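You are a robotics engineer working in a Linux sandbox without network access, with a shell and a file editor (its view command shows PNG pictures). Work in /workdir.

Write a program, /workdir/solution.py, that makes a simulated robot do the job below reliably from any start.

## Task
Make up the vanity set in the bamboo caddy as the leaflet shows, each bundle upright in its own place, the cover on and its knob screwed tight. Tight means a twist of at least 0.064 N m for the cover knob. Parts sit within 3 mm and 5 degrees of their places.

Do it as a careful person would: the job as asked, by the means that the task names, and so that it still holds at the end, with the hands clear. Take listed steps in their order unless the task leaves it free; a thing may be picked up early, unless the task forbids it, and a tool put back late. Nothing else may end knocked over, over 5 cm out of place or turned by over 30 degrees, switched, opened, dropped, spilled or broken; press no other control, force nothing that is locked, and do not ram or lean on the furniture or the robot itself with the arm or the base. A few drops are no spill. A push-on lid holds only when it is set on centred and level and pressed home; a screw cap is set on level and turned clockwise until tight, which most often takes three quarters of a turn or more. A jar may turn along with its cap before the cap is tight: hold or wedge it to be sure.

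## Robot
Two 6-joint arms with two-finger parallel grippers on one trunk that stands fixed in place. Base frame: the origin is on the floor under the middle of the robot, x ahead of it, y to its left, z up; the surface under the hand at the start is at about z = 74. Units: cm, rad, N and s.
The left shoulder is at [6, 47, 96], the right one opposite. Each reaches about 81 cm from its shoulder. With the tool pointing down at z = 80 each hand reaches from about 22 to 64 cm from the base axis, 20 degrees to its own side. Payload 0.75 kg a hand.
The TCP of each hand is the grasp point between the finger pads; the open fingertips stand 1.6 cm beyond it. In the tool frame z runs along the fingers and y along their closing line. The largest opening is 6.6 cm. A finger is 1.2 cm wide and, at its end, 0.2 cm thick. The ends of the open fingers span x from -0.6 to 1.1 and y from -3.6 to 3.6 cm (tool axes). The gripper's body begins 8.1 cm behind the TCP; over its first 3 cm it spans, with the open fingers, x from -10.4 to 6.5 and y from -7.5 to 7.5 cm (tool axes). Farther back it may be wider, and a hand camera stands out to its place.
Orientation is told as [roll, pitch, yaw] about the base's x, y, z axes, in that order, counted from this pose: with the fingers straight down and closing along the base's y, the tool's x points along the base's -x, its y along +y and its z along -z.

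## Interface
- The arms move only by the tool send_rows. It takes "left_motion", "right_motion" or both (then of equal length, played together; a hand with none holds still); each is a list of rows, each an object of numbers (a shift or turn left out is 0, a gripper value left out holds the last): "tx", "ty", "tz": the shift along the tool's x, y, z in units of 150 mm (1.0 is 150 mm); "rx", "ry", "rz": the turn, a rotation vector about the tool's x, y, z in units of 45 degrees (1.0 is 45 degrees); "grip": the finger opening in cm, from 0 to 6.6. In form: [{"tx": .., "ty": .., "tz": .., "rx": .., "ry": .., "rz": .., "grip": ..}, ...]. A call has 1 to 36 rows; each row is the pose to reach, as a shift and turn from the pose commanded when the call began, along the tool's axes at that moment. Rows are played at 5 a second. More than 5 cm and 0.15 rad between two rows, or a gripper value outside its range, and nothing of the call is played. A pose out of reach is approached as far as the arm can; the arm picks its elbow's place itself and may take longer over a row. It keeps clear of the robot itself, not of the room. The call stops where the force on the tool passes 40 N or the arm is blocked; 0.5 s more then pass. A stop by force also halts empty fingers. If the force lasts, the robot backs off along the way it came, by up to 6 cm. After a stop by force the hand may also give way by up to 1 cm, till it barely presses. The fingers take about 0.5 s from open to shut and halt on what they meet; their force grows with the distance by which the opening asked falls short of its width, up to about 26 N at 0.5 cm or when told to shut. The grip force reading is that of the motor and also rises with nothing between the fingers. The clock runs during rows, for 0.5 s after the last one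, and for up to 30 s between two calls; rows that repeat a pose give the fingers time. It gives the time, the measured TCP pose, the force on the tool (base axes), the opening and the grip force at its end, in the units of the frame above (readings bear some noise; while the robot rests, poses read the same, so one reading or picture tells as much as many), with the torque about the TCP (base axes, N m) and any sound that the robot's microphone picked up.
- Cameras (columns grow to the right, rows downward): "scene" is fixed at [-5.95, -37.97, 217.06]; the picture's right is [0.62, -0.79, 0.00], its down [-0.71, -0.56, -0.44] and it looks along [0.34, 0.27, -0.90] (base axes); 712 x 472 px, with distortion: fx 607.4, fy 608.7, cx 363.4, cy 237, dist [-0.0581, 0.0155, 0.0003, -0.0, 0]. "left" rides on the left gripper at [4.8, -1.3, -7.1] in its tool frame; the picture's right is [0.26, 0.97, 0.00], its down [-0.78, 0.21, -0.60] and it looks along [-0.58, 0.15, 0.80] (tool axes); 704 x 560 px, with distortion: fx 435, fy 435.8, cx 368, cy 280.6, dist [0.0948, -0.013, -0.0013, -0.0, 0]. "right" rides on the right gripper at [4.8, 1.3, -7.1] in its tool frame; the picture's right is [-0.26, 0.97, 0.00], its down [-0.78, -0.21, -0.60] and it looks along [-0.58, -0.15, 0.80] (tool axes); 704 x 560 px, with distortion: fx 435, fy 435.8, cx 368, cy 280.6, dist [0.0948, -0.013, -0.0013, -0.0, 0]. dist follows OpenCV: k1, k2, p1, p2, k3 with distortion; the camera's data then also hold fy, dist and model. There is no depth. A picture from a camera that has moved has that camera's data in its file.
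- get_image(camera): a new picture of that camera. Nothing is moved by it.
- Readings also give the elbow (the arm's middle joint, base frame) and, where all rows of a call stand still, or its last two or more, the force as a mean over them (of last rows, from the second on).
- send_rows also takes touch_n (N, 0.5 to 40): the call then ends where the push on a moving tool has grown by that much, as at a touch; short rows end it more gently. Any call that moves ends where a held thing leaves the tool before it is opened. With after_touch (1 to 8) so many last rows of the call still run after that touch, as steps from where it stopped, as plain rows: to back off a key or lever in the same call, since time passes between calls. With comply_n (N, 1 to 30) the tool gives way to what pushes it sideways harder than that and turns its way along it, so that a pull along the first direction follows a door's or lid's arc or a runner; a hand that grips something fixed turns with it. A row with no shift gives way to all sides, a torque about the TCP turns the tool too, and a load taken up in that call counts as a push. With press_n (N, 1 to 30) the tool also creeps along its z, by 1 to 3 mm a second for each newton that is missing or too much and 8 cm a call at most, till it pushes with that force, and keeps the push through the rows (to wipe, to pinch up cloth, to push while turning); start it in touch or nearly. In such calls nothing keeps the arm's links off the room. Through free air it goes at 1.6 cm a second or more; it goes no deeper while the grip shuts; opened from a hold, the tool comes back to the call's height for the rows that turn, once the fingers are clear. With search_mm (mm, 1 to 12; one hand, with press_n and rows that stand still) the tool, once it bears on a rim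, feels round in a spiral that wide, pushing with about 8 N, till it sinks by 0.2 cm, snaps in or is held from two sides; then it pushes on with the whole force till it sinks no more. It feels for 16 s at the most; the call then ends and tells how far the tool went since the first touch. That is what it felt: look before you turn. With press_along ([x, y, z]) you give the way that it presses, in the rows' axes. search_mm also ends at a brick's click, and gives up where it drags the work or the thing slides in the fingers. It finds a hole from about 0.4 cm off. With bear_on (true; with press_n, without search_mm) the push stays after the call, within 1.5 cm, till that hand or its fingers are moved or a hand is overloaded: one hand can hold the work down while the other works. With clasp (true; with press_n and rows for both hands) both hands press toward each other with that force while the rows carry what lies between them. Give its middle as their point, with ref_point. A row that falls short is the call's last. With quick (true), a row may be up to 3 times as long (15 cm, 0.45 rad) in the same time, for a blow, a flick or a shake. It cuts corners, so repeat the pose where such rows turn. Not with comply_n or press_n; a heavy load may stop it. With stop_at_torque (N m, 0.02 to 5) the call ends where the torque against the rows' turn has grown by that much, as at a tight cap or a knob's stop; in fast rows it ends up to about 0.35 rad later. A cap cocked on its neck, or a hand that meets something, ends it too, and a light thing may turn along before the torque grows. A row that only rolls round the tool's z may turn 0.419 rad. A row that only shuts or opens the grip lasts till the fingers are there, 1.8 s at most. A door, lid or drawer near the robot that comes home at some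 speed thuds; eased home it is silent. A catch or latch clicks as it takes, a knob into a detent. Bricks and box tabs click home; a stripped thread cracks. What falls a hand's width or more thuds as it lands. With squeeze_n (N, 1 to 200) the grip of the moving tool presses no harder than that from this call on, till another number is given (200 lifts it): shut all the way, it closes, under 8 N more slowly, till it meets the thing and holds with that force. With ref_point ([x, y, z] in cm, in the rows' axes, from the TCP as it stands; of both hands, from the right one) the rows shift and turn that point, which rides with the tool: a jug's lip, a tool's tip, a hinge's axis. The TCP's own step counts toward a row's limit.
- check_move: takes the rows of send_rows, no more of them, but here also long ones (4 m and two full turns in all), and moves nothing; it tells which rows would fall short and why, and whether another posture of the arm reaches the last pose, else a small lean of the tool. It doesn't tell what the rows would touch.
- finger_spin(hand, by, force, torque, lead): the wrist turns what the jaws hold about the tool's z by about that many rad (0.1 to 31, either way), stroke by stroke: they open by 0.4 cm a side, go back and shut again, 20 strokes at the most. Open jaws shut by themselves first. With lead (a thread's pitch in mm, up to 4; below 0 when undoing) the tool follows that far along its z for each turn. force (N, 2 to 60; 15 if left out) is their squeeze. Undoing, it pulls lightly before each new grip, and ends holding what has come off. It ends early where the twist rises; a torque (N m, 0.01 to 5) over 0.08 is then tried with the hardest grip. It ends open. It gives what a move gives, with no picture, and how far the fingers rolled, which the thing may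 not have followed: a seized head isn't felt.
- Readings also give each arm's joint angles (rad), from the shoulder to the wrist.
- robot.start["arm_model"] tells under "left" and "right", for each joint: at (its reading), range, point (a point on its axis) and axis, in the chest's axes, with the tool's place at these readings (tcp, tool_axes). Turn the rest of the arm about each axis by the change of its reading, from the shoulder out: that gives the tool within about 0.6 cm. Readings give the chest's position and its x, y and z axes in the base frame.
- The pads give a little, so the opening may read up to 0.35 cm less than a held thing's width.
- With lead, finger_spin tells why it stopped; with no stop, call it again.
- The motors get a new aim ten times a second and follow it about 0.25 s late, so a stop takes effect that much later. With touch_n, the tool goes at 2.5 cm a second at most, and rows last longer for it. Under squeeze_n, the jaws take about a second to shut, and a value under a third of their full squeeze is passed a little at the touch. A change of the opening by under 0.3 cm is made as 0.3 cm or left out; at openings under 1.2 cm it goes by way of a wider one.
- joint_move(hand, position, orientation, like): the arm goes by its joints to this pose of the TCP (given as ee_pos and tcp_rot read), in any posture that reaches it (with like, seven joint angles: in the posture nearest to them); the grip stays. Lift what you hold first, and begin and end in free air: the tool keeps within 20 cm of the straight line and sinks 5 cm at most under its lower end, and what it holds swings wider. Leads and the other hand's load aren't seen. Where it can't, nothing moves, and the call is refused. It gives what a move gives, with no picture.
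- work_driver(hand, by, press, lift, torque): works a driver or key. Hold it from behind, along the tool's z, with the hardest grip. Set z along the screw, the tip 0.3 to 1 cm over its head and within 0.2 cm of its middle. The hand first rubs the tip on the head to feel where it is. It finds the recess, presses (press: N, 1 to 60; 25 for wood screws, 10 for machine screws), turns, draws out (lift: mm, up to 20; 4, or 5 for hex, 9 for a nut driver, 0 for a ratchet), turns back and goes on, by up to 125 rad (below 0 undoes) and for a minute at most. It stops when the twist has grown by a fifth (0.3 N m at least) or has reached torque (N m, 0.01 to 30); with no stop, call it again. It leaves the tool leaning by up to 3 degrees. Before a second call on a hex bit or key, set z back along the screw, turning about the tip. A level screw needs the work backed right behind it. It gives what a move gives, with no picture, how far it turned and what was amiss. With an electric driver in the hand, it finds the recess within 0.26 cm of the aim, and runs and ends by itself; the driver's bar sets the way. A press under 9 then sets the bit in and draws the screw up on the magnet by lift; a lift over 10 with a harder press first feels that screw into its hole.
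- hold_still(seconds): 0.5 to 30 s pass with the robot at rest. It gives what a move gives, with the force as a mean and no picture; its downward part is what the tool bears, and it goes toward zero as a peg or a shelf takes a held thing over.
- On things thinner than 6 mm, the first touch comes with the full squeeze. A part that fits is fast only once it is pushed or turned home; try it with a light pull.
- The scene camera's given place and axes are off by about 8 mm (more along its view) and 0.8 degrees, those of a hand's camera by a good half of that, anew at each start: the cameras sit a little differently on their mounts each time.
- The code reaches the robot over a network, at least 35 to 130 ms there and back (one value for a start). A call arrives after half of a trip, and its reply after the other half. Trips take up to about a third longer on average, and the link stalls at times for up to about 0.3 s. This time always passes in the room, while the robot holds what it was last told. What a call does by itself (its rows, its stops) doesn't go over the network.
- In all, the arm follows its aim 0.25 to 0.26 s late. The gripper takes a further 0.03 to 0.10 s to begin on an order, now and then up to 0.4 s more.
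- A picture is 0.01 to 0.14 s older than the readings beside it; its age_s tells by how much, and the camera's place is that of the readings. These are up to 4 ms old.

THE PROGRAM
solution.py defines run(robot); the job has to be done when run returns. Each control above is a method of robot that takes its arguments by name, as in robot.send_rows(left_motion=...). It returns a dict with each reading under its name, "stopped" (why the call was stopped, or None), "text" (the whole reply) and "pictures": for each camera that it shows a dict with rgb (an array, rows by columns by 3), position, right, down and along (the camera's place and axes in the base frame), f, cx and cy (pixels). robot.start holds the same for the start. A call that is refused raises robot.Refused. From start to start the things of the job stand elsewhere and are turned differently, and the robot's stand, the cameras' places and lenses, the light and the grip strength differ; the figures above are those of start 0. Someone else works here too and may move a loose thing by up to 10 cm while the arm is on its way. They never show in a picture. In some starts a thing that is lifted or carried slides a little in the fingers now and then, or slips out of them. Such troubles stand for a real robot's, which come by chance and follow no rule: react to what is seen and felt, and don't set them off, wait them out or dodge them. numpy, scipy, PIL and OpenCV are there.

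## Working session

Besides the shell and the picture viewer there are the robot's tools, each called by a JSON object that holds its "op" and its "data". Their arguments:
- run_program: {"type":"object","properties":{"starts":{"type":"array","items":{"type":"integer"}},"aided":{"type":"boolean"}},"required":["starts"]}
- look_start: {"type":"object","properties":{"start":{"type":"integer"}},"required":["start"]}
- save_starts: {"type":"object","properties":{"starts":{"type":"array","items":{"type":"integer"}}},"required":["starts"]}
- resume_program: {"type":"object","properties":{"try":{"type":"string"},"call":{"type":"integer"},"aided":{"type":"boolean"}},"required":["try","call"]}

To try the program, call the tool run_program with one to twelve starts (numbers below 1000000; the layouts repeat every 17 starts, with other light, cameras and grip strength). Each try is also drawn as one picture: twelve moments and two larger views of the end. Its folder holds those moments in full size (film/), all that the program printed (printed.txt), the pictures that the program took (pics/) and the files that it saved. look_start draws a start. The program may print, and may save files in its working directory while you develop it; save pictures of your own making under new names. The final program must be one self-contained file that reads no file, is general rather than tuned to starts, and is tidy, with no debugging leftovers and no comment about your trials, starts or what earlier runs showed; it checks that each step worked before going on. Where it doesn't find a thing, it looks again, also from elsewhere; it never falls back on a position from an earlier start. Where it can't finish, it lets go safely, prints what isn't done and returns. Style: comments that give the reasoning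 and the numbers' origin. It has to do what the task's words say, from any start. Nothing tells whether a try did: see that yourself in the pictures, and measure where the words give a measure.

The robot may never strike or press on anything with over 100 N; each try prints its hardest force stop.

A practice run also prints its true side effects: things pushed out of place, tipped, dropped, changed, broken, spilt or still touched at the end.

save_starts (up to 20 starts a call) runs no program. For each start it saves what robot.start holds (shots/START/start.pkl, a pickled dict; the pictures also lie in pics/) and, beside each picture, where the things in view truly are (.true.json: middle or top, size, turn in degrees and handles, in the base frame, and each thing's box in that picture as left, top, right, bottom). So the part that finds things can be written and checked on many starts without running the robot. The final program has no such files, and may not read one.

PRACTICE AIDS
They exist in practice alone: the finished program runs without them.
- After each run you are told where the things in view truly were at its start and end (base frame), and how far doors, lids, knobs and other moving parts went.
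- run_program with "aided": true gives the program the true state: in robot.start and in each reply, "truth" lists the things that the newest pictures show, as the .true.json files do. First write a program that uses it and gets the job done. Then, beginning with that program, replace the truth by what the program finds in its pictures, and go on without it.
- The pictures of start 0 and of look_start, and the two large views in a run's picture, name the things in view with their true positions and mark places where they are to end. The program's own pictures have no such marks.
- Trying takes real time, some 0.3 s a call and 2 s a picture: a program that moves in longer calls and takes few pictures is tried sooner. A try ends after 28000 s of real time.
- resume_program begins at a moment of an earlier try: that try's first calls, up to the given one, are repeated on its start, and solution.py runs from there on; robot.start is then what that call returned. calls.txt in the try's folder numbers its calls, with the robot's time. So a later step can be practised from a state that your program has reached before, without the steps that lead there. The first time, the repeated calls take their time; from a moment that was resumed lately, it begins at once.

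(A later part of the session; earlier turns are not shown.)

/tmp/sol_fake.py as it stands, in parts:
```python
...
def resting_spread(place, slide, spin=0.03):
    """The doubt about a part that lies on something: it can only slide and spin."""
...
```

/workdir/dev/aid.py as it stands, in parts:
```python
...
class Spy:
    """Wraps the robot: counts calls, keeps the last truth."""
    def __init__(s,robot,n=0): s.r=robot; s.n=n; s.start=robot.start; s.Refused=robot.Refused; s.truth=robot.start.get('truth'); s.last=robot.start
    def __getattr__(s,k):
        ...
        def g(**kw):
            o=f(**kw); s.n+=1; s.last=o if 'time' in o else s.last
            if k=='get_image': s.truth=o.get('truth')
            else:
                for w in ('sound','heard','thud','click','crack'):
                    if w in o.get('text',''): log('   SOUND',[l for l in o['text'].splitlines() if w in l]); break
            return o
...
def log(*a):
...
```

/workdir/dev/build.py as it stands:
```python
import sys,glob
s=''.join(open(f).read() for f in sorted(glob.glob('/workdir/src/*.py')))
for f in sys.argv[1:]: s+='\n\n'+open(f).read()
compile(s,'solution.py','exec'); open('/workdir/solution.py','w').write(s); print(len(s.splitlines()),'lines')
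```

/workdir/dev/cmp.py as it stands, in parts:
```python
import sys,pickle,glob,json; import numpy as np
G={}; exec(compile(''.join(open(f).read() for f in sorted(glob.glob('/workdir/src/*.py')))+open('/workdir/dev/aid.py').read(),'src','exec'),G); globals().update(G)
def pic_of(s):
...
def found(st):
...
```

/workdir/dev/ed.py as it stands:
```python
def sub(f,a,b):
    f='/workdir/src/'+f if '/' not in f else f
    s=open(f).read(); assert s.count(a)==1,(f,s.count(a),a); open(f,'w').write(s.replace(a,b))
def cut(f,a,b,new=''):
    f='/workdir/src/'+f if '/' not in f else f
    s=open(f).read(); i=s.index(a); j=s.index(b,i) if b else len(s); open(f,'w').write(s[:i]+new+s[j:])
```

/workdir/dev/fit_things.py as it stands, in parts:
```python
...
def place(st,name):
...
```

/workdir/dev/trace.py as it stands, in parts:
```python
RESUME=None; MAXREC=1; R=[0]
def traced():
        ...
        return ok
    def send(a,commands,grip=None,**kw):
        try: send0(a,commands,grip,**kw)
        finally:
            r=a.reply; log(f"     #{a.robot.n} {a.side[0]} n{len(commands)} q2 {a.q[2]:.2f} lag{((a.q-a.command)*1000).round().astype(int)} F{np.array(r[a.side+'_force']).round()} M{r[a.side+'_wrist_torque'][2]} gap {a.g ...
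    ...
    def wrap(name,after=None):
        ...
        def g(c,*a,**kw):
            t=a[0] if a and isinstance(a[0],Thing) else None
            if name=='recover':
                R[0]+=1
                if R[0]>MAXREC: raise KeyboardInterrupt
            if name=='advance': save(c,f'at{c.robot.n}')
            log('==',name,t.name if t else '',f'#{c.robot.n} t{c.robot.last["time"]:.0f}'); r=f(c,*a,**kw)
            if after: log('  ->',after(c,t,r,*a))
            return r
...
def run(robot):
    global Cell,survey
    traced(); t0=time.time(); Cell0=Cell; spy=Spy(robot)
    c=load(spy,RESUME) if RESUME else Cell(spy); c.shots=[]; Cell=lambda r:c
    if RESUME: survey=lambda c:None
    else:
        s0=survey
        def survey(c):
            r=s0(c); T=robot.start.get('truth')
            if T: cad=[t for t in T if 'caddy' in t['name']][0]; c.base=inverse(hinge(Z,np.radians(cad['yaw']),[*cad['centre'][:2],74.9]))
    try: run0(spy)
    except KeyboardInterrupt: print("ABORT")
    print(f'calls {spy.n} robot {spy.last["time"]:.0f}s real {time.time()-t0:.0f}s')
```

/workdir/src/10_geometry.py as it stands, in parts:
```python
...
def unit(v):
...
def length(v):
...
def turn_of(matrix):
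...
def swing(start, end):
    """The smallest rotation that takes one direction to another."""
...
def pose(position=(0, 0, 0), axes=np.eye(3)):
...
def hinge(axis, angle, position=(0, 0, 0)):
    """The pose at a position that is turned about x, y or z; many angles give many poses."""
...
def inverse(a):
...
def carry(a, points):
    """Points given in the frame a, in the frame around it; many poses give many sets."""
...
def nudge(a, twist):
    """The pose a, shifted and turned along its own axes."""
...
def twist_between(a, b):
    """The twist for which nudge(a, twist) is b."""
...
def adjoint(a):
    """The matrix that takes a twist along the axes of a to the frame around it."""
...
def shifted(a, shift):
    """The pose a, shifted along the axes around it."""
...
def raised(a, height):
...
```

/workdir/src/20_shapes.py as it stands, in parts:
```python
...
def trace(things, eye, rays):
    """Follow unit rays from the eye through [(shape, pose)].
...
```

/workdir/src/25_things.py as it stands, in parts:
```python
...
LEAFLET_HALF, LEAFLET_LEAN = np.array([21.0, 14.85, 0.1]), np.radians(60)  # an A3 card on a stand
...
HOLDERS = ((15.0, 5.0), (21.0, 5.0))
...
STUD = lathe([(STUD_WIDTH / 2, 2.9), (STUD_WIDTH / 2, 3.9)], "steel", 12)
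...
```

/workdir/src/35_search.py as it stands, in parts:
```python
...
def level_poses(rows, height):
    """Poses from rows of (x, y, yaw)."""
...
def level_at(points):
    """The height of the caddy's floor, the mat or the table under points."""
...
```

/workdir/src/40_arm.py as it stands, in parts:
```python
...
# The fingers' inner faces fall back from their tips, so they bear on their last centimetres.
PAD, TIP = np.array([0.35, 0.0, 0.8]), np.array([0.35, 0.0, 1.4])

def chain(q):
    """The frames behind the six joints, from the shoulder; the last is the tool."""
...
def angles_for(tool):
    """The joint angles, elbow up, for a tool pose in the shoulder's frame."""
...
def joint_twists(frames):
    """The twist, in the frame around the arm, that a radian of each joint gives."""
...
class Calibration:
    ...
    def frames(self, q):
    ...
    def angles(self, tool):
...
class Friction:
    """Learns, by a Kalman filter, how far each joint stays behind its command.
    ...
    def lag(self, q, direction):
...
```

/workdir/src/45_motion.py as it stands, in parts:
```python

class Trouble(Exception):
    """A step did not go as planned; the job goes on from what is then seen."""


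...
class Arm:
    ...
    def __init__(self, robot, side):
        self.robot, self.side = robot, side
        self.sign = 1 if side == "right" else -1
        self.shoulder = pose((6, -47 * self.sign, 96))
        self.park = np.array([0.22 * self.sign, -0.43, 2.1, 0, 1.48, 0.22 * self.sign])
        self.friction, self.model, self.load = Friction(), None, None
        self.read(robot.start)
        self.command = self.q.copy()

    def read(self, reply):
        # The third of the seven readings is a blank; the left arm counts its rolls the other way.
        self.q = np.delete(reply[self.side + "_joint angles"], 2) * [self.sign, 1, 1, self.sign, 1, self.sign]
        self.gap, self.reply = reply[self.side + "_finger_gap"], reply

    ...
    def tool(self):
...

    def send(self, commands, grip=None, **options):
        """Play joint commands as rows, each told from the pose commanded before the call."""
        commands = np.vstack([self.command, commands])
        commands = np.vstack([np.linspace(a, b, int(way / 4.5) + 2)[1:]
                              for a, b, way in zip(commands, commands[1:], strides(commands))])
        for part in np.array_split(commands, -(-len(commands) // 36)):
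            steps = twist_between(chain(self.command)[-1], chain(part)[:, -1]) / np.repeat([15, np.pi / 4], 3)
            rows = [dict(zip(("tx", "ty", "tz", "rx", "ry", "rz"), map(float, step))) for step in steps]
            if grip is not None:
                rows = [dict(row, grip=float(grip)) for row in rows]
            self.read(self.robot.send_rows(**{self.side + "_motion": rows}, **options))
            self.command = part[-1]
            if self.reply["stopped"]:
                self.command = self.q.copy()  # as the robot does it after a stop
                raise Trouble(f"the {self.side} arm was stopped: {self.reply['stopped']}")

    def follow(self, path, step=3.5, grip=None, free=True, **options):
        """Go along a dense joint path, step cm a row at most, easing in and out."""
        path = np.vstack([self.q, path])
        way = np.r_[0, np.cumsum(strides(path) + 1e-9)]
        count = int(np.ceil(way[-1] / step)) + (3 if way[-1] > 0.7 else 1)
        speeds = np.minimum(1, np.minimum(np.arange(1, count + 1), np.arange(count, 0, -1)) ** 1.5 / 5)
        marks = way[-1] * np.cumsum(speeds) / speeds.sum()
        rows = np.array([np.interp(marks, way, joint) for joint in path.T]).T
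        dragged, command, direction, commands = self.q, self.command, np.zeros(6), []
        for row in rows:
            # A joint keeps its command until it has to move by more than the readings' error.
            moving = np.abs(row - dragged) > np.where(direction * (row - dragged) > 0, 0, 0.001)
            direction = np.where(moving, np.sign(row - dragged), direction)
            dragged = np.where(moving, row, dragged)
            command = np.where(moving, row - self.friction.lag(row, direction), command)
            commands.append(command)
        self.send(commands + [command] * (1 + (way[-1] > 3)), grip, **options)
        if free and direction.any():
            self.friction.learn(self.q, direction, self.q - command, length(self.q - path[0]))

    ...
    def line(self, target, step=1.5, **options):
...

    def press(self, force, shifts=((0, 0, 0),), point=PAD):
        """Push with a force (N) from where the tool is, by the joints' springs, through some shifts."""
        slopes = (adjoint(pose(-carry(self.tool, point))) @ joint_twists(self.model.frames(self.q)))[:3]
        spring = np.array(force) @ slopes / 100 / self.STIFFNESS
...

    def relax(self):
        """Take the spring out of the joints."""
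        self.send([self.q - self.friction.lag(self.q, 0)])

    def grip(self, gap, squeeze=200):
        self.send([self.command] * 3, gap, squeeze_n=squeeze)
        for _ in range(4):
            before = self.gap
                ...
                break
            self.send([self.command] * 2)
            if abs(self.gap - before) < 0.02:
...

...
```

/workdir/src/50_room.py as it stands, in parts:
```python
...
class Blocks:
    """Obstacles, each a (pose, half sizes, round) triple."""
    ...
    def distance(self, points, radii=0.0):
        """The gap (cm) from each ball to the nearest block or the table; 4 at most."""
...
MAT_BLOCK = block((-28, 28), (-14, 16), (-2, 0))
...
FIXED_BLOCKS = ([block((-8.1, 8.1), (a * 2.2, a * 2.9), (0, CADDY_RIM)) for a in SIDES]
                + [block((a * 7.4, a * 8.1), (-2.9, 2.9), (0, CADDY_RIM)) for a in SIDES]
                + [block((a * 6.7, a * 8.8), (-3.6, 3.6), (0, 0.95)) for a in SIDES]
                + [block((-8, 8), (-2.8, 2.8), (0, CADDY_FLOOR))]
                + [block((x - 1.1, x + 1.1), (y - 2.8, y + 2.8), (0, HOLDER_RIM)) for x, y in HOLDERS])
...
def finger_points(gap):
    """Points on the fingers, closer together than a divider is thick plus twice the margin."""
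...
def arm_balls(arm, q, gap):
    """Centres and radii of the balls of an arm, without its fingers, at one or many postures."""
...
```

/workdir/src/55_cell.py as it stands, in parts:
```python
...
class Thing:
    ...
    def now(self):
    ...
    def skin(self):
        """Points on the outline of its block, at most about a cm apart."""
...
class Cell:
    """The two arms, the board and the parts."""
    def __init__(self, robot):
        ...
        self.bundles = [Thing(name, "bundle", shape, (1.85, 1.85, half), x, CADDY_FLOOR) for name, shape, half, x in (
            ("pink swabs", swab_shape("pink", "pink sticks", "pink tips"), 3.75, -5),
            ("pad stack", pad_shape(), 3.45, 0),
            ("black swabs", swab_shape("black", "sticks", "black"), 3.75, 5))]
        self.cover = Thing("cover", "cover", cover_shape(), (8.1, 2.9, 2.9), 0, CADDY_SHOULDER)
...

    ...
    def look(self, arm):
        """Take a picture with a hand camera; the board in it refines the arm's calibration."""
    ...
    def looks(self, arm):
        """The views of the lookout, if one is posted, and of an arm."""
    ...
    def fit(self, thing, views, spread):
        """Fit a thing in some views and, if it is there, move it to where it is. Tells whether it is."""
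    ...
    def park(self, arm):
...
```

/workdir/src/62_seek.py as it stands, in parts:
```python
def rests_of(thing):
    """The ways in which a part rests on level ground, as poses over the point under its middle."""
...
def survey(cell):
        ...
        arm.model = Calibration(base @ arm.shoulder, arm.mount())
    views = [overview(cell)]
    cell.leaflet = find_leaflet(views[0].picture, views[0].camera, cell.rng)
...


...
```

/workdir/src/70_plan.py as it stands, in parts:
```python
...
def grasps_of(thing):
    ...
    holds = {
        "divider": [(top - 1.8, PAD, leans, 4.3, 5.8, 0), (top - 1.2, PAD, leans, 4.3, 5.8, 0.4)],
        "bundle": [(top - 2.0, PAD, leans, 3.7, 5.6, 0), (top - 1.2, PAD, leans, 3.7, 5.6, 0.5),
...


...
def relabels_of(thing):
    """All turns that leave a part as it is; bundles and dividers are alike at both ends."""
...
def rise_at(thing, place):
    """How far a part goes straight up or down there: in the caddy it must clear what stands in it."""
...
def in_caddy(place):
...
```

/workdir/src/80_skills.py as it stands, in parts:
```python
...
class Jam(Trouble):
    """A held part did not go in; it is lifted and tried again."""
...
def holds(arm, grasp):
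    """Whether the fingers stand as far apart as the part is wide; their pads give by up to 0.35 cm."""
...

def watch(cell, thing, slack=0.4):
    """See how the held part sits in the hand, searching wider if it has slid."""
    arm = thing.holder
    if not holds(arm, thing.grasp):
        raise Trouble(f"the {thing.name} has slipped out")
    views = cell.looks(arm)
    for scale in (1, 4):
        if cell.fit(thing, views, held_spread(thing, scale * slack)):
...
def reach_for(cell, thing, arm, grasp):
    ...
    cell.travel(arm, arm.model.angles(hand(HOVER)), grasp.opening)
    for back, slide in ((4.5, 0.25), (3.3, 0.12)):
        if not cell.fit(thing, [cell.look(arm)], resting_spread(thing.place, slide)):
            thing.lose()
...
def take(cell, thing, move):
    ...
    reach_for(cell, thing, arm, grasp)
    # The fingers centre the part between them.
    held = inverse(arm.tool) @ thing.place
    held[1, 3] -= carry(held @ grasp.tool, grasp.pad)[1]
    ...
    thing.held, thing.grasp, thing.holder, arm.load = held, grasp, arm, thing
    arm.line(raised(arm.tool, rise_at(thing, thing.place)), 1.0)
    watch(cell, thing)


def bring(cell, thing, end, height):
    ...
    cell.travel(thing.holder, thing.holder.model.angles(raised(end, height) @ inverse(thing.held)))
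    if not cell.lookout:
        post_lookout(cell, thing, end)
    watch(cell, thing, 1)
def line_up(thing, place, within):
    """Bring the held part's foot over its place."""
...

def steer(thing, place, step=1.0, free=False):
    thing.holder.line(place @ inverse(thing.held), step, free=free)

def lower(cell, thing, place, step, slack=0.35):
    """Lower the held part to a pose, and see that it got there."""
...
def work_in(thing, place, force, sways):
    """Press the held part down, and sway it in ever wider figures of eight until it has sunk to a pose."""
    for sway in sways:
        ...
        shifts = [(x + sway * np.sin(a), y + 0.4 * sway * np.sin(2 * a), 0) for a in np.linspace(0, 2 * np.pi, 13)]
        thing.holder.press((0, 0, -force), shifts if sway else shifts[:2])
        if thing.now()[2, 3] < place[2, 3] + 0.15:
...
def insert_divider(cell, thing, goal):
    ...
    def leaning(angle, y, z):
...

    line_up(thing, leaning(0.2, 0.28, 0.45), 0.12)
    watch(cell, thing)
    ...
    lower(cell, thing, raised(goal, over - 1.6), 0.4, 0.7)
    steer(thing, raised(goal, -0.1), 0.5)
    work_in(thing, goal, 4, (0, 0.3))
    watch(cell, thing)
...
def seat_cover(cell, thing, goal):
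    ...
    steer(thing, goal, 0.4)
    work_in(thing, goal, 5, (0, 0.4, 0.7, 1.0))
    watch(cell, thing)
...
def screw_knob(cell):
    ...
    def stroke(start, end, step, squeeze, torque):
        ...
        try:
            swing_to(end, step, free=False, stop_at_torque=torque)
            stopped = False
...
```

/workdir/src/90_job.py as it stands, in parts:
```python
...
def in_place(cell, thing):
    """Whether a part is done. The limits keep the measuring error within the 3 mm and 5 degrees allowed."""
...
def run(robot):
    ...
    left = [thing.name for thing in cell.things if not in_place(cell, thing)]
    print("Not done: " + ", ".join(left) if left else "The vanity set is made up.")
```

View /tmp/s.png

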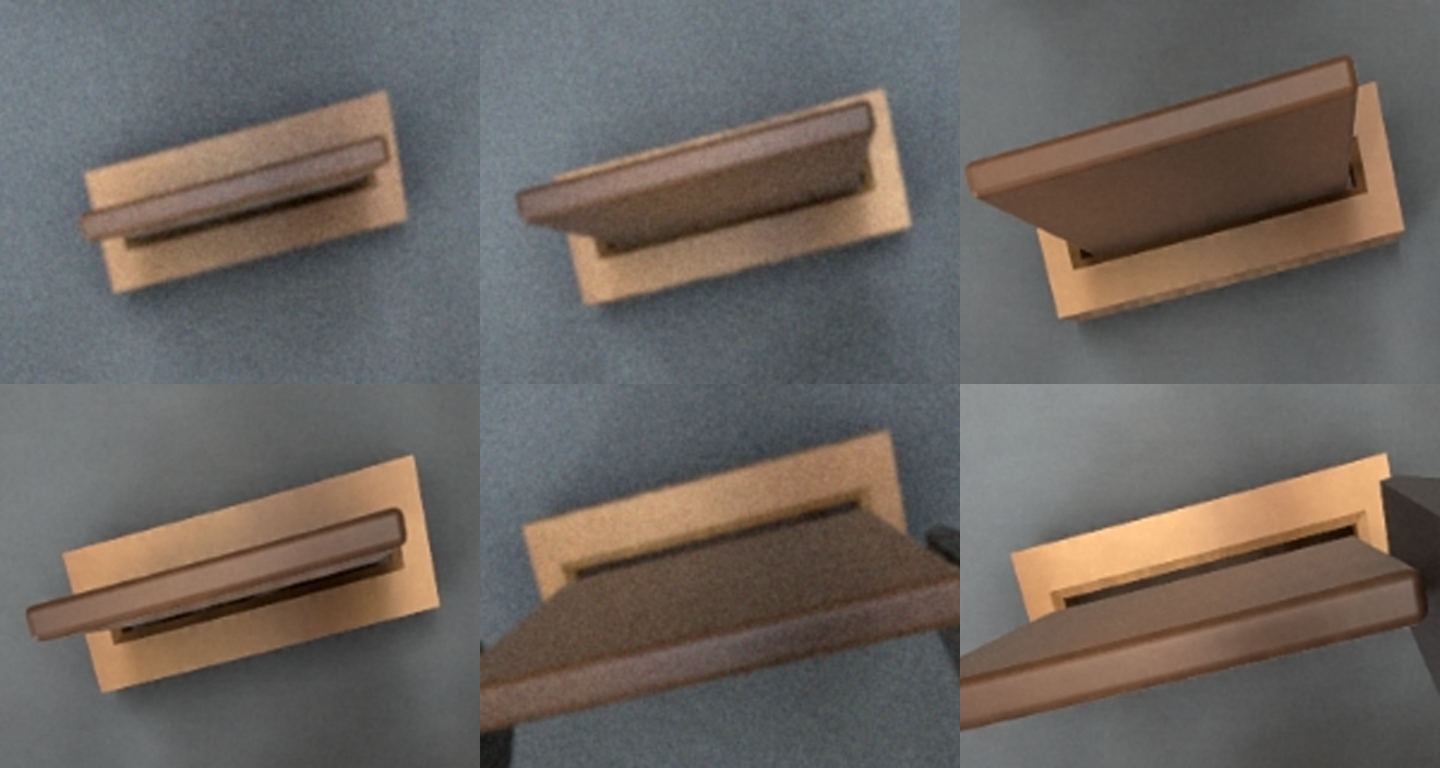

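```bash
cd /workdir && export OMP_NUM_THREADS=1 OPENBLAS_NUM_THREADS=1 && PYTHONPATH=dev python3 - <<'E'
from ed import *
# --- force bias along a path
sub('45_motion.py','''    def follow(self, path, step=3.5, grip=None, free=True, **options):
        """Go along a dense joint path, step cm a row at most, easing in and out."""
''','''    def spring(self, force):
        """By how much the joints' commands must lead their readings for the pads to push with a force (N)."""
        slopes = (adjoint(pose(-carry(self.tool, PAD))) @ joint_twists(self.model.frames(self.q)))[:3]
        return np.array(force) @ slopes / 100 / self.STIFFNESS

    def follow(self, path, step=3.5, grip=None, force=None, **options):
        """Go along a dense joint path, step cm a row at most, easing in and out.

        A move in touch with something is given the force to push on it with, if only NO_FORCE.
        """
''')
sub('45_motion.py','''        self.send(commands + [command] * (1 + (way[-1] > 3)), grip, **options)
        if free and direction.any():
''','''        self.send(commands + [command] * (1 + (way[-1] > 3)), grip, self.spring(force or NO_FORCE), **options)
        if force is None and direction.any():
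''')
sub('45_motion.py','self.q, self.command, np.zeros(6), []','self.q, self.command - self.lead, np.zeros(6), []')
sub('45_motion.py','''    def send(self, commands, grip=None, **options):
        """Play joint commands as rows, each told from the pose commanded before the call."""
        commands = np.vstack([self.command, commands])
''','''    def send(self, commands, grip=None, lead=0.0, **options):
        """Play joint commands, plus a lead, as rows; each is told from the pose commanded before the call."""
        commands, self.lead = np.vstack([self.command, np.add(commands, lead)]), lead
''')
sub('45_motion.py','''                self.command = self.q.copy()  # as the robot does it after a stop''','''                self.command, self.lead = self.q.copy(), 0.0  # as the robot does it after a stop''')
sub('45_motion.py','''        self.read(robot.start)
        self.command = self.q.copy()''','''        self.read(robot.start)
        self.command, self.lead = self.q.copy(), 0.0''')
cut('45_motion.py','    def press(','    def relax','''    def press(self, force, shifts=((0, 0, 0),)):
        """Push with a force (N) from where the tool is, through some shifts."""
        lead, path = self.spring(force), self.model.angles(shifted(self.tool, np.array(shifts, float)))
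        self.send(np.vstack([path, path[-1]]) - self.friction.lag(self.q, np.tanh(lead / 0.002)), lead=lead)

''')
sub('45_motion.py','''        self.send([self.command] * 3, gap, squeeze_n=squeeze)
''','''        still = [self.command - self.lead]
        self.send(still * 3, gap, self.lead, squeeze_n=squeeze)
''')
sub('45_motion.py','self.send([self.command] * 2)','self.send(still * 2, lead=self.lead)')
sub('45_motion.py','class Trouble(','NO_FORCE = (0, 0, 0)\n\n\nclass Trouble(')
sub('80_skills.py','''def steer(thing, place, step=1.0, free=False):
    thing.holder.line(place @ inverse(thing.held), step, free=free)''','''def steer(thing, place, step, force=NO_FORCE):
    thing.holder.line(place @ inverse(thing.held), step, force=force)''')
sub('80_skills.py','free=False, stop_at','force=NO_FORCE, stop_at')
sub('90_job.py','free=False,','force=NO_FORCE,')
sub('80_skills.py','''    """Press the held part down, and sway it in ever wider figures of eight until it has sunk to a pose."""''','''    """Press the held part with a force, and sway it in ever wider figures of eight until it has sunk to a pose."""''')
sub('80_skills.py','thing.holder.press((0, 0, -force), shifts','thing.holder.press(force, shifts')
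sub('80_skills.py','work_in(thing, goal, 4, (0, 0.3))','work_in(thing, goal, (0, 0, -4), (0, 0.3))')
sub('80_skills.py','work_in(thing, goal, 5, (0,','work_in(thing, goal, (0, 0, -5), (0,')
cut('80_skills.py','    line_up(thing, leaning(0.2, 0.28, 0.45), 0.12)','    steer(thing, raised(goal, -0.1), 0.5)','''    line_up(thing, leaning(0.2, 0.22, 0.45), 0.12)
    watch(cell, thing)
    line_up(thing, leaning(0.2, 0.22, 0.45), 0.1)
    # At this lean the high corner meets the rim when the low one is 0.85 cm deep.
    lower(cell, thing, leaning(0.2, 0.1, -0.85), 0.4, 0.5)
    # It passes the far wall only while the divider bears on the near one.
    bearing, entered = (0, -2.5, 0), leaning(0.07, -0.15, -1.1)
    steer(thing, leaning(0.18, -0.1, -0.75), 0.4, bearing)
    steer(thing, leaning(0.11, -0.15, -0.5), 0.8, bearing)
    steer(thing, entered, 0.5, bearing)
    if thing.now()[2, 3] > entered[2, 3] + 0.5:
        work_in(thing, raised(entered, 0.3), (0, -2.5, -2.5), (0.25, 0.5))
    if thing.now()[2, 3] > entered[2, 3] + 0.6:
        raise Jam(f"the {thing.name} stays on the rim")
    lower(cell, thing, raised(goal, over - 1.7), 0.6, 0.8)
''')
# --- reach and take
sub('80_skills.py','''    for back, slide in ((4.5, 0.25), (3.3, 0.12)):
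        if not cell.fit(thing, [cell.look(arm)], resting_spread(thing.place, slide)):''','''    slotted = thing.kind == "divider" and thing.place[2, 2] > 0.99
    for back, slide in ((4.5, 0.25), (3.3, 0.12)):
        if not cell.fit(thing, [cell.look(arm)], resting_spread(thing.place, 0.02 if slotted else slide)):''')
sub('80_skills.py','''    # The fingers centre the part between them.
''','''    if grasp.pad is CORNER:
        # A divider that lies flat is so low that the fingertips have to slide on the ground.
        arm.line(raised(arm.tool, -0.3), 0.2, force=(0, 0, -1))
    # The fingers centre the part between them.
''')
sub('80_skills.py','''    arm.line(raised(arm.tool, rise_at(thing, thing.place)), 1.0)
    watch(cell, thing)
''','''    arm.line(raised(arm.tool, rise_at(thing, thing.place)), 1.0)
    feel(thing)
''')
sub('80_skills.py','''    arm = thing.holder
    if not holds(arm, thing.grasp):
        raise Trouble(f"the {thing.name} has slipped out")
    views = cell.looks(arm)
''','''    feel(thing)
    views = cell.looks(thing.holder)
''')
sub('80_skills.py','''def watch(''','''def feel(thing):
    if not holds(thing.holder, thing.grasp):
        raise Trouble(f"the {thing.name} has slipped out")


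def watch(''')
sub('80_skills.py','''    if not cell.lookout:
        post_lookout''','''    feel(thing)
    if not cell.lookout:
        post_lookout''')
sub('40_arm.py','PAD, TIP = np.array([0.35, 0.0, 0.8]), np.array([0.35, 0.0, 1.4])','PAD, TIP, CORNER = np.array([0.35, 0.0, 0.8]), np.array([0.35, 0.0, 1.4]), np.array([0.9, 0.0, 1.65])')
sub('70_plan.py','''(top - 1.2, PAD, leans, 4.3, 5.8, 0.4)],''','''(top - 1.2, PAD, leans, 4.3, 5.8, 0.4),
                    (top - 1.8, CORNER, [38, 45, 52, 60, 75, 90], 4.3, 5.6, 1.5)],''')
sub('55_cell.py','"pink swabs"','"pink bundle"'); sub('55_cell.py','"black swabs"','"black bundle"')
sub('55_cell.py','"pink bundle"','"pink swabs"'); sub('55_cell.py','"black bundle"','"black swabs"')
# dev
sub('dev/trace.py','''    def send(a,commands,grip=None,**kw):
        try: send0(a,commands,grip,**kw)''','''    def send(a,commands,*b,**kw):
        try: send0(a,commands,*b,**kw)''')
sub('dev/aid.py','o=f(**kw); s.n+=1;','t0=time.time(); o=f(**kw); s.T[k]=s.T.get(k,0)+time.time()-t0; s.n+=1;')
sub('dev/aid.py','s.r=robot; s.n=n;','s.r=robot; s.T={}; s.n=n;')
sub('dev/trace.py',"real {time.time()-t0:.0f}s')","real {time.time()-t0:.0f}s cpu {time.process_time():.0f}',{k:round(v) for k,v in spy.T.items()})")
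sub('dev/trace.py',"RESUME=None; MAXREC=1;","RESUME=None; MAXREC=2; SCREW=False;")
sub('dev/trace.py',"            log('==',name,","            if name=='screw_knob' and not SCREW: raise KeyboardInterrupt\n            log('==',name,")
E
python3 /tmp/c.py 16 3; python3 dev/plan_test.py 0 1 2 4 6 8 10 12 14 16;  python3 dev/build.py dev/aid.py dev/trace.py
```

```text
16 | 0.42 -14,4,3.75 e0.1 t0 | 0.53 -14,14,3.45 e0.1 t0 | 0.41 -16,-10,3.75 e0.1 t0 | 0.43 15,-19,0.40 e0.0 t180 | 0.52 5,16,2.90 e0.1 t0 y6
 3 | 0.36 -12,-12,3.75 e0.1 t0 | 0.54 -16,15,3.45 e0.1 t0 | 0.33 -17,4,3.75 e0.1 t0 | 0.40 15,-12,1.30 e0.1 t0 | 0.57 0,10,2.90 e0.1 t0 y180
 0 | r0.6 10d 10d | r0.2 0d 0d | l0.6 20d 20d | r8.3 10u 0u @18,-3L>r4.2 45u 45d | r0.0 0d 0d | r0.9 30u 30u | l1.1 30d 30d [5s]
 1 | r2.7 45u 45u | r1.5 30u 30u | l0.5 20u 20u | l7.9 45d 45u @-18,11>l2.3 30d 30d | r1.0 30d 30d | r7.6S 50u 50u @6,-10>l1.7 30d 30d | r1.5 30d 30d [2s]
 2 | r2.0 30u 30u | r1.2 20u 20u | l1.1 30d 30d | l4.3 38d 38d | r1.8 38u 38u | l8.7S 50u 50u @-18,-3>l2.5 45u 45u | r0.6 20d 20d [1s]
 4 | r0.6 10d 10d | r0.2 0d 0d | l0.9 30d 30d | l3.2 30d 30d | r0.0 0d 0d | r4.9S 35d 35d @12,-10>r0.1 10d 10d | r0.1 10d 10d [1s]
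 6 | r1.4 30u 30u | r0.8 20u 20u | l2.4 38d 52u | r7.5 52u 52u @6,-8>l0.7 20d 20d | l1.3 20d 20d | l4.3S 20d 20d @-12,11>l0.4 20u 20u | r0.6 20d 20d [1s]
 8 | l2.6 38u 38u | r3.0 45u 45u | l2.5 38d 52u | l4.3 38d 52u @-24,11>l0.1 0d 0d | l0.2 10d 10d | r3.1 19d 20d @6,-10>l0.0 0d 0d | r2.4 45u 45u [3s]
10 | r0.8 20u 20u | r0.5 10d 10d | l2.4 38d 52u | l3.6 30d 30d @-6,-8>r0.5 10d 10d | r1.5 38u 38u | r1.0 30u 30u | r0.2 10d 10d [1s]
12 | r2.0 30u 30u | r1.2 20u 20u | l2.2 38d 52u | l10.2 60u 60u @-12,-10>r2.0 30d 30d | r0.4 20u 20u | r7.7S 50u 50u @6,-10>r1.2 30u 30u | r1.4 30d 30d [2s]
14 | l1.9 30u 30u | r1.3 30u 30u | l0.0 0u 0d | cover:l2.3 10u 10u @-18,11>l4.9 45d 45u @0,-8>l0.1 0d 0d | l0.1 10d 10d | l0.0 0d 0d | r1.1 30d 30d [8s]
16 | r0.8 20u 20u | r0.5 10d 10d | l0.1 10u 10u | l0.7 20d 20d | r1.2 30d 30d | r5.0S 35d 35d @0,-10>r0.3 10d 10d | l9.2 45d 45u @-12,-10L>l2.8 30d 60u [16s]
2276 lines
```

{"op": "run_program", "data": {"starts": [4,10,1,16], "aided": true}}

```text
start 4: the program crashed; ended at 0 s after 0 calls; force stops 0; side effects: none; picture: runs/023_start4/film.png
truly, at the start (base frame, cm): divider middle [49.6, -22.0, 78.5], turned -94.0 degrees; divider middle [49.1, -27.9, 78.5], turned -94.0 degrees; pink swab bundle middle [43.6, 16.3, 78.6], turned 67.0 degrees; blue banded pad stack middle [57.1, 8.2, 78.3], turned 138.0 degrees; black swab bundle middle [32.2, -13.0, 78.6], turned -31.0 degrees; clear cover middle [60.6, -7.3, 78.3], turned -75.0 degrees; cover knob middle [34.3, -2.3, 76.2], turned -131.0 degrees; bamboo caddy middle [45.7, -6.6, 76.9], turned -94.0 degrees; vanity set kitting board middle [46.7, -6.7, 75.2], turned -94.0 degrees
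truly, at the end (base frame, cm): divider middle [49.6, -22.0, 78.5], turned -94.0 degrees; divider middle [49.1, -27.9, 78.5], turned -94.0 degrees; pink swab bundle middle [43.6, 16.3, 78.6], turned 67.0 degrees; blue banded pad stack middle [57.1, 8.2, 78.3], turned 138.0 degrees; black swab bundle middle [32.2, -13.0, 78.6], turned -31.0 degrees; clear cover middle [60.6, -7.3, 78.3], turned -75.0 degrees; cover knob middle [34.3, -2.3, 76.2], turned -131.0 degrees; bamboo caddy middle [45.7, -6.6, 76.9], turned -94.0 degrees; vanity set kitting board middle [46.7, -6.7, 75.2], turned -94.0 degrees
Traceback (most recent call last):
  File "solution.py", line 2274, in run
    try: run0(spy)
         ~~~~^^^^^
  File "solution.py", line 2157, in run
    survey(cell)
    ~~~~~~^^^^^^
  File "solution.py", line 2272, in survey
    r=s0(c); T=robot.start.get('truth')
  File "solution.py", line 1555, in survey
    arm.follow(np.linspace(arm.q, arm.park, 40))
    ~~~~~~~~~~^^^^^^^^^^^^^^^^^^^^^^^^^^^^^^^^^^
  File "solution.py", line 1034, in follow
    self.send(commands + [command] * (1 + (way[-1] > 3)), grip, self.spring(force or NO_FORCE), **options)
                                                                ~~~~~~~~~~~^^^^^^^^^^^^^^^^^^^
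  File "solution.py", line 1012, in spring
    slopes = (adjoint(pose(-carry(self.tool, PAD))) @ joint_twists(self.model.frames(self.q)))[:3]
                                  ^^^^^^^^^
  File "solution.py", line 992, in tool
    return self.model.tool(self.q)
           ^^^^^^^^^^^^^^^
AttributeError: 'NoneType' object has no attribute 'tool'

start 10: the program crashed; ended at 0 s after 0 calls; force stops 0; side effects: none; picture: runs/023_start10/film.png
truly, at the start (base frame, cm): divider middle [52.7, -23.9, 78.5], turned -95.0 degrees; divider middle [52.2, -29.9, 78.5], turned -95.0 degrees; pink swab bundle middle [47.6, 26.3, 75.8], turned 179.0 degrees; blue banded pad stack middle [59.7, 12.8, 78.3], turned -26.0 degrees; black swab bundle middle [42.9, 9.8, 78.6], turned -157.0 degrees; clear cover middle [62.8, -16.8, 78.3], turned -117.0 degrees; cover knob middle [35.7, -19.2, 76.2], turned -93.0 degrees; bamboo caddy middle [49.0, -8.5, 76.9], turned -95.0 degrees
truly, at the end (base frame, cm): divider middle [52.7, -23.9, 78.5], turned -95.0 degrees; divider middle [52.2, -29.9, 78.5], turned -95.0 degrees; pink swab bundle middle [47.6, 26.3, 75.8], turned 179.0 degrees; blue banded pad stack middle [59.7, 12.8, 78.3], turned -26.0 degrees; black swab bundle middle [42.9, 9.8, 78.6], turned -157.0 degrees; clear cover middle [62.8, -16.8, 78.3], turned -117.0 degrees; cover knob middle [35.7, -19.2, 76.2], turned -93.0 degrees; bamboo caddy middle [49.0, -8.5, 76.9], turned -95.0 degrees
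Traceback (most recent call last):
  File "solution.py", line 2274, in run
    try: run0(spy)
         ~~~~^^^^^
  File "solution.py", line 2157, in run
    survey(cell)
    ~~~~~~^^^^^^
  File "solution.py", line 2272, in survey
    r=s0(c); T=robot.start.get('truth')
  File "solution.py", line 1555, in survey
    arm.follow(np.linspace(arm.q, arm.park, 40))
    ~~~~~~~~~~^^^^^^^^^^^^^^^^^^^^^^^^^^^^^^^^^^
  File "solution.py", line 1034, in follow
    self.send(commands + [command] * (1 + (way[-1] > 3)), grip, self.spring(force or NO_FORCE), **options)
                                                                ~~~~~~~~~~~^^^^^^^^^^^^^^^^^^^
  File "solution.py", line 1012, in spring
    slopes = (adjoint(pose(-carry(self.tool, PAD))) @ joint_twists(self.model.frames(self.q)))[:3]
                                  ^^^^^^^^^
  File "solution.py", line 992, in tool
    return self.model.tool(self.q)
           ^^^^^^^^^^^^^^^
AttributeError: 'NoneType' object has no attribute 'tool'

start 1: the program crashed; ended at 0 s after 0 calls; force stops 0; side effects: none; picture: runs/023_start1/film.png
truly, at the start (base frame, cm): divider middle [54.2, -13.2, 78.5], turned -96.0 degrees; divider middle [53.5, -19.1, 78.5], turned -96.0 degrees; pink swab bundle middle [44.3, 18.2, 78.6], turned 120.0 degrees; blue banded pad stack middle [74.1, 18.7, 75.8], turned 85.0 degrees; black swab bundle middle [37.9, 10.5, 78.6], turned -63.0 degrees; clear cover middle [65.0, -7.1, 78.3], turned 89.0 degrees; cover knob middle [39.9, -15.6, 76.2], turned 145.0 degrees; bamboo caddy middle [50.9, 2.3, 76.9], turned -96.0 degrees; vanity set kitting board middle [51.9, 2.2, 75.2], turned -96.0 degrees
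truly, at the end (base frame, cm): divider middle [54.2, -13.2, 78.5], turned -96.0 degrees; divider middle [53.5, -19.1, 78.5], turned -96.0 degrees; pink swab bundle middle [44.3, 18.2, 78.6], turned 120.0 degrees; blue banded pad stack middle [74.1, 18.7, 75.8], turned 85.0 degrees; black swab bundle middle [37.9, 10.5, 78.6], turned -63.0 degrees; clear cover middle [65.0, -7.1, 78.3], turned 89.0 degrees; cover knob middle [39.9, -15.6, 76.2], turned 145.0 degrees; bamboo caddy middle [50.9, 2.3, 76.9], turned -96.0 degrees; vanity set kitting board middle [51.9, 2.2, 75.2], turned -96.0 degrees
Traceback (most recent call last):
  File "solution.py", line 2274, in run
    try: run0(spy)
         ~~~~^^^^^
  File "solution.py", line 2157, in run
    survey(cell)
    ~~~~~~^^^^^^
  File "solution.py", line 2272, in survey
    r=s0(c); T=robot.start.get('truth')
  File "solution.py", line 1555, in survey
    arm.follow(np.linspace(arm.q, arm.park, 40))
    ~~~~~~~~~~^^^^^^^^^^^^^^^^^^^^^^^^^^^^^^^^^^
  File "solution.py", line 1034, in follow
    self.send(commands + [command] * (1 + (way[-1] > 3)), grip, self.spring(force or NO_FORCE), **options)
                                                                ~~~~~~~~~~~^^^^^^^^^^^^^^^^^^^
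  File "solution.py", line 1012, in spring
    slopes = (adjoint(pose(-carry(self.tool, PAD))) @ joint_twists(self.model.frames(self.q)))[:3]
                                  ^^^^^^^^^
  File "solution.py", line 992, in tool
    return self.model.tool(self.q)
           ^^^^^^^^^^^^^^^
AttributeError: 'NoneType' object has no attribute 'tool'

start 16: the program crashed; ended at 0 s after 0 calls; force stops 0; side effects: none; picture: runs/023_start16/film.png
truly, at the start (base frame, cm): divider middle [47.7, -15.9, 78.5], turned -88.0 degrees; divider middle [47.9, -21.9, 78.5], turned -88.0 degrees; pink swab bundle middle [45.4, 13.4, 78.6], turned 73.0 degrees; blue banded pad stack middle [55.4, 13.3, 78.3], turned -99.0 degrees; black swab bundle middle [31.8, 15.0, 78.6], turned -109.0 degrees; clear cover middle [58.0, -5.9, 78.3], turned -82.0 degrees; cover knob middle [23.8, -17.0, 75.3], turned 61.0 degrees; bamboo caddy middle [42.2, -1.1, 76.9], turned -88.0 degrees; vanity set kitting board middle [43.2, -1.0, 75.2], turned -88.0 degrees
truly, at the end (base frame, cm): divider middle [47.7, -15.9, 78.5], turned -88.0 degrees; divider middle [47.9, -21.9, 78.5], turned -88.0 degrees; pink swab bundle middle [45.4, 13.4, 78.6], turned 73.0 degrees; blue banded pad stack middle [55.4, 13.3, 78.3], turned -99.0 degrees; black swab bundle middle [31.8, 15.0, 78.6], turned -109.0 degrees; clear cover middle [58.0, -5.9, 78.3], turned -82.0 degrees; cover knob middle [23.8, -17.0, 75.3], turned 61.0 degrees; bamboo caddy middle [42.2, -1.1, 76.9], turned -88.0 degrees; vanity set kitting board middle [43.2, -1.0, 75.2], turned -88.0 degrees
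Traceback (most recent call last):
  File "solution.py", line 2274, in run
    try: run0(spy)
         ~~~~^^^^^
  File "solution.py", line 2157, in run
    survey(cell)
    ~~~~~~^^^^^^
  File "solution.py", line 2272, in survey
    r=s0(c); T=robot.start.get('truth')
  File "solution.py", line 1555, in survey
    arm.follow(np.linspace(arm.q, arm.park, 40))
    ~~~~~~~~~~^^^^^^^^^^^^^^^^^^^^^^^^^^^^^^^^^^
  File "solution.py", line 1034, in follow
    self.send(commands + [command] * (1 + (way[-1] > 3)), grip, self.spring(force or NO_FORCE), **options)
                                                                ~~~~~~~~~~~^^^^^^^^^^^^^^^^^^^
  File "solution.py", line 1012, in spring
    slopes = (adjoint(pose(-carry(self.tool, PAD))) @ joint_twists(self.model.frames(self.q)))[:3]
                                  ^^^^^^^^^
  File "solution.py", line 992, in tool
    return self.model.tool(self.q)
           ^^^^^^^^^^^^^^^
AttributeError: 'NoneType' object has no attribute 'tool'
```

```bash
cd /workdir && export OMP_NUM_THREADS=1 OPENBLAS_NUM_THREADS=1 && PYTHONPATH=dev python3 - <<'E'
from ed import *
sub('45_motion.py','self.spring(force or NO_FORCE)','self.spring(force) if force else 0.0')
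E
cat > dev/fake.py <<'E'
"""Kinematic dry run with true vision: python3 dev/fake.py MODE seeds...   MODE: 0 plain, m moved, s slip"""
import sys,time,types,traceback; sys.path.insert(0,'/workdir/dev')
import cmp
from cmp import *
G=cmp.G
class Fake:
    class Refused(Exception): pass
    def __init__(s,c,mode,rng):
        s.c=c; s.rng=rng; s.start=c.robot.start; s.T={t:t.place for t in c.things}; s.held={}; s.gap={a:6.6 for a in c.arms}; s.q={a:a.q for a in c.arms}
        s.n=0; s.time=0; s.turn=0; s.notes=[]; s.mode=mode; s.victim=c.things[rng.integers(2*(mode=='m'),7)]; s.count=rng.integers(3,45); s.hits={}
    def scatter(s,t,xy,r,rests):
        c=s.c; B=Blocks(FIXED_BLOCKS+[(s.T[u],u.half,u.is_round) for u in c.things if u is not t]+[(c.leaflet@pose((0,0,-3)),LEAFLET_HALF+(.5,1,3.3),False)])
        for i in range(2000):
            row=np.r_[xy+unit(s.rng.normal(size=2))*s.rng.uniform(r/2,r+i*.02),s.rng.uniform(0,6.3)]; P=level_poses(row,level_at(row))@rests[s.rng.integers(len(rests))]; K=carry(P,t.skin())
            if np.ptp(level_at(K))==0 and level_at(row)<=0 and B.distance(K+(0,0,.3)*(K[:,2:]<-.6)).min()>.15: s.T[t]=P; s.notes.append(f'{t.name[:5]}->{P[:3,3].round(1)} z{P[2,2]:.0f}'); return
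    def send_rows(s,stop_at_torque=None,touch_n=None,squeeze_n=None,**kw):
        c=s.c; (k,rows),=kw.items(); a=c.arms[k[0]=='r']; P0=chain(a.command)[-1]; s.n+=1; s.time+=.6; stopped=None; prev=np.zeros(6)
        assert 1<=len(rows)<=36
        for r in rows:
            tw=np.array([r[k] for k in('tx','ty','tz','rx','ry','rz')])*np.repeat([15,np.pi/4],3); d=twist_between(nudge(P0,prev),nudge(P0,tw)); prev=tw
            assert length(d[:3])<5 and length(d[3:])<.15
            old=a.model.tool(s.q[a]); q=angles_for(nudge(P0,tw))-a.lead; assert np.abs(q-s.q[a]).max()<.6,(q,s.q[a]); s.q[a]=q; tool=a.model.tool(q); s.time+=.2
            if 'grip' in r:
                if r['grip']>0: s.gap[a]=r['grip']; s.held.pop(a,0)
                elif a not in s.held:
                    s.gap[a]=0.0
                    for t in c.things:
                        p=carry(inverse(s.T[t])@tool,TIP)
                        if t is c.cover and length(p-STUD.middle)<.7: s.gap[a]=.5
                        elif (np.abs(p)<t.half+(.7,0,0)).all(): s.gap[a]=round(2*t.half[1]-.05,2)
                        else: continue
                        s.held[a]=t,inverse(tool)@s.T[t]; break
            t=None
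            if a in s.held:
                t,H=s.held[a]
                if t is c.knob and not t.holder:
                    s.turn-=turn_of(tool[:3,:3]@old[:3,:3].T)[2]/2/np.pi; s.T[t]=raised(t.goal,max(0,.6-.1*s.turn))
                    if s.turn>6 and stop_at_torque: stopped='torque'; break
                else: s.T[t]=tool@H
                if s.mode=='s' and t is s.victim:
                    s.count-=1
                    if s.count==-6: s.held.pop(a); s.gap[a]=0.0; s.scatter(t,s.T[t][:2,3],3,rests_of(t))
            if s.mode=='m' and length(tool[:3,3]-s.T[s.victim][:3,3])<16 and s.victim is [t for t in c.things if not in_place(c,t)][0]:
                s.mode=''; P=s.T[s.victim]; s.scatter(s.victim,P[:2,3],10,[min(rests_of(s.victim),key=lambda R:abs(R[2,2]-P[2,2]))])
            C,R=arm_balls(a,q,s.gap[a]); pts=[(C,R,.3),(carry(tool,finger_points(round(s.gap[a],1))),0,-.05)]+([(carry(s.T[t],t.skin()),0,-.45)] if t and not in_caddy(s.T[t]) else [])
            B=Blocks(FIXED_BLOCKS+[MAT_BLOCK,(c.leaflet,LEAFLET_HALF,False)]+[(s.T[u],u.half-.1,u.is_round) for u in c.things if u is not t])
            for i,(p,rad,lim) in enumerate(pts):
                d=B.distance(p,rad).min()
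                if d<lim: key=('bulk','finger','load')[i]+'@'+s.phase; s.hits[key]=round(min(float(d),s.hits.get(key,9)),1)
        q=s.q[a]*[a.sign,1,1,a.sign,1,a.sign]
        return {a.side+'_joint angles':np.insert(q,2,0),a.side+'_finger_gap':s.gap[a],'stopped':stopped}
def nearest(c,t):
    F=c.robot; P=t.now() if t.now() is not None else t.last; T=F.T[t]
    if P is None: return T
    if t.is_round:
        if T[:3,2]@P[:3,2]<0 and t.kind!='knob': T=T@hinge(Y,np.pi)
        return pose(T[:3,3],swing(P[:3,2],T[:3,2])@P[:3,:3]) if T[:3,2]@P[:3,2]>-.9 else T
    return min(T@relabels_of(t),key=lambda Q:length(twist_between(P,Q)[3:]))
def fit(c,t,views,spread):
    T=nearest(c,t); d=twist_between(t.now(),T)
    if length(d[:3])>1 or length(d[3:])>.3: return False
    if t.holder: t.held=inverse(t.holder.tool)@T
    else: t.place=T
    return True
def loc(c,t,*a): t.place=c.robot.T[t]; return True
Cell.look=lambda c,a:types.SimpleNamespace(arm=a,q=a.q); Cell.fit=fit; G['locate']=loc; G['survey']=lambda c:None
def over(c):
    for a in c.arms: c.park(a)
    return types.SimpleNamespace(arm=None)
G['overview']=over; Friction.lag=lambda s,q,d:0*q; Friction.learn=lambda *a:None
for n in ('take','put','let_go','recover','seek','screw_knob'):
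    def wrap(f,n):
        def g(c,*a,**k): c.robot.phase=n+':'+(a[0].name[:5] if a else ''); return f(c,*a,**k)
        return g
    G[n]=wrap(G[n],n)
for seed in map(int,sys.argv[2:]):
    G['Cell']=Cell; c=found(seed%17); t0=time.time()
    for a in c.arms: a.command=a.q.copy()
    F=c.robot=Fake(c,sys.argv[1],np.random.default_rng(seed))
    for a in c.arms: a.robot=F
    G['Cell']=lambda r:c; said=[]; G['print']=lambda *a:said.append(str(a[0]))
    try: run(F)
    except Exception: said.append(''.join(traceback.format_exc().splitlines(True)[-7:]))
    import itertools
    print(seed,*F.notes,'|','; '.join(k.replace('The vanity set is made up.','OK')+(f' x{n}' if (n:=len(list(g)))>1 else '') for k,g in itertools.groupby(said))[:900],F.hits or '',f'[{F.time:.0f}s {time.time()-t0:.0f}s]',flush=True)
E
python3 dev/fake.py 0 0 1 2 3 4 5 6 7 8 & python3 dev/fake.py 0 9 10 11 12 13 14 15 16; wait; python3 dev/build.py dev/aid.py dev/trace.py
```

```text
9 | OK {'load@take:left ': -0.7, 'load@take:right': -0.7} [744s 10s]
0 | the fingers missed the knob x16; Not done: knob {'load@take:left ': -0.5, 'load@take:right': -0.5, 'finger@screw_knob:': -1.0, 'finger@recover:': -0.3} [1234s 22s]
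10 | the fingers missed the knob x16; Not done: knob {'load@take:left ': -0.7, 'load@take:right': -0.5, 'finger@screw_knob:': -1.0, 'finger@recover:': -0.3} [1267s 15s]
1 | OK {'load@take:left ': -0.5, 'load@take:right': -0.5} [724s 9s]
11 | the fingers missed the knob x17; Not done: knob {'load@take:left ': -0.5, 'load@take:right': -0.5, 'finger@screw_knob:': -1.0, 'finger@recover:': -0.3} [1241s 14s]
2 | OK {'load@take:left ': -0.7, 'load@take:right': -0.7} [676s 8s]
3 | OK {'load@take:left ': -0.5, 'load@take:right': -0.5} [602s 6s]
12 | OK {'load@take:left ': -0.7, 'load@take:right': -0.7} [738s 10s]
4 | the fingers missed the knob x16; Not done: knob {'load@take:left ': -0.7, 'load@take:right': -0.7, 'finger@screw_knob:': -1.1, 'finger@recover:': -0.3} [1228s 14s]
13 | the fingers missed the knob x17; Not done: knob {'load@take:left ': -0.7, 'load@take:right': -0.7, 'finger@screw_knob:': -1.0, 'finger@recover:': -0.3} [1204s 12s]
5 | the fingers missed the knob x17; Not done: knob {'load@take:left ': -0.7, 'load@take:right': -0.7, 'finger@screw_knob:': -1.0, 'finger@recover:': -0.3} [1219s 11s]
6 | OK {'load@take:left ': -0.5, 'load@take:right': -0.5} [687s 8s]
14 | the fingers missed the knob x16; Not done: knob {'load@take:left ': -0.5, 'load@take:right': -0.5, 'finger@screw_knob:': -1.0, 'finger@recover:': -0.3} [1287s 20s]
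7 | the fingers missed the knob x17; Not done: knob {'load@take:left ': -0.7, 'load@take:right': -0.7, 'finger@screw_knob:': -1.0, 'finger@recover:': -0.3} [1200s 13s]
15 | the fingers missed the knob x17; Not done: knob {'load@take:left ': -0.7, 'load@take:right': -0.7, 'finger@screw_knob:': -1.0, 'finger@recover:': -0.3} [1209s 13s]
8 | the fingers missed the knob x16; Not done: knob {'load@take:left ': -0.7, 'load@take:right': -0.7, 'finger@screw_knob:': -1.0, 'finger@recover:': -0.3} [1297s 17s]
16 | OK {'load@take:left ': -0.7, 'load@take:right': -0.7} [691s 28s]
2276 lines
```

```bash
cd /workdir && export OMP_NUM_THREADS=1 OPENBLAS_NUM_THREADS=1 && PYTHONPATH=dev python3 - <<'E'
from ed import *
sub('dev/fake.py','''                    for t in c.things:
                        p=''','''                    for t in c.things[::-1]:
                        p=''')
sub('dev/fake.py','not in_caddy(s.T[t]) else','not in_caddy(s.T[t]) and min(length(s.T[t][:2,3]-h) for h in np.array(HOLDERS))>.5 else')
E
python3 dev/fake.py 0 0 4
```

```text
0 | OK  [654s 14s]
4 | OK  [647s 7s]
```

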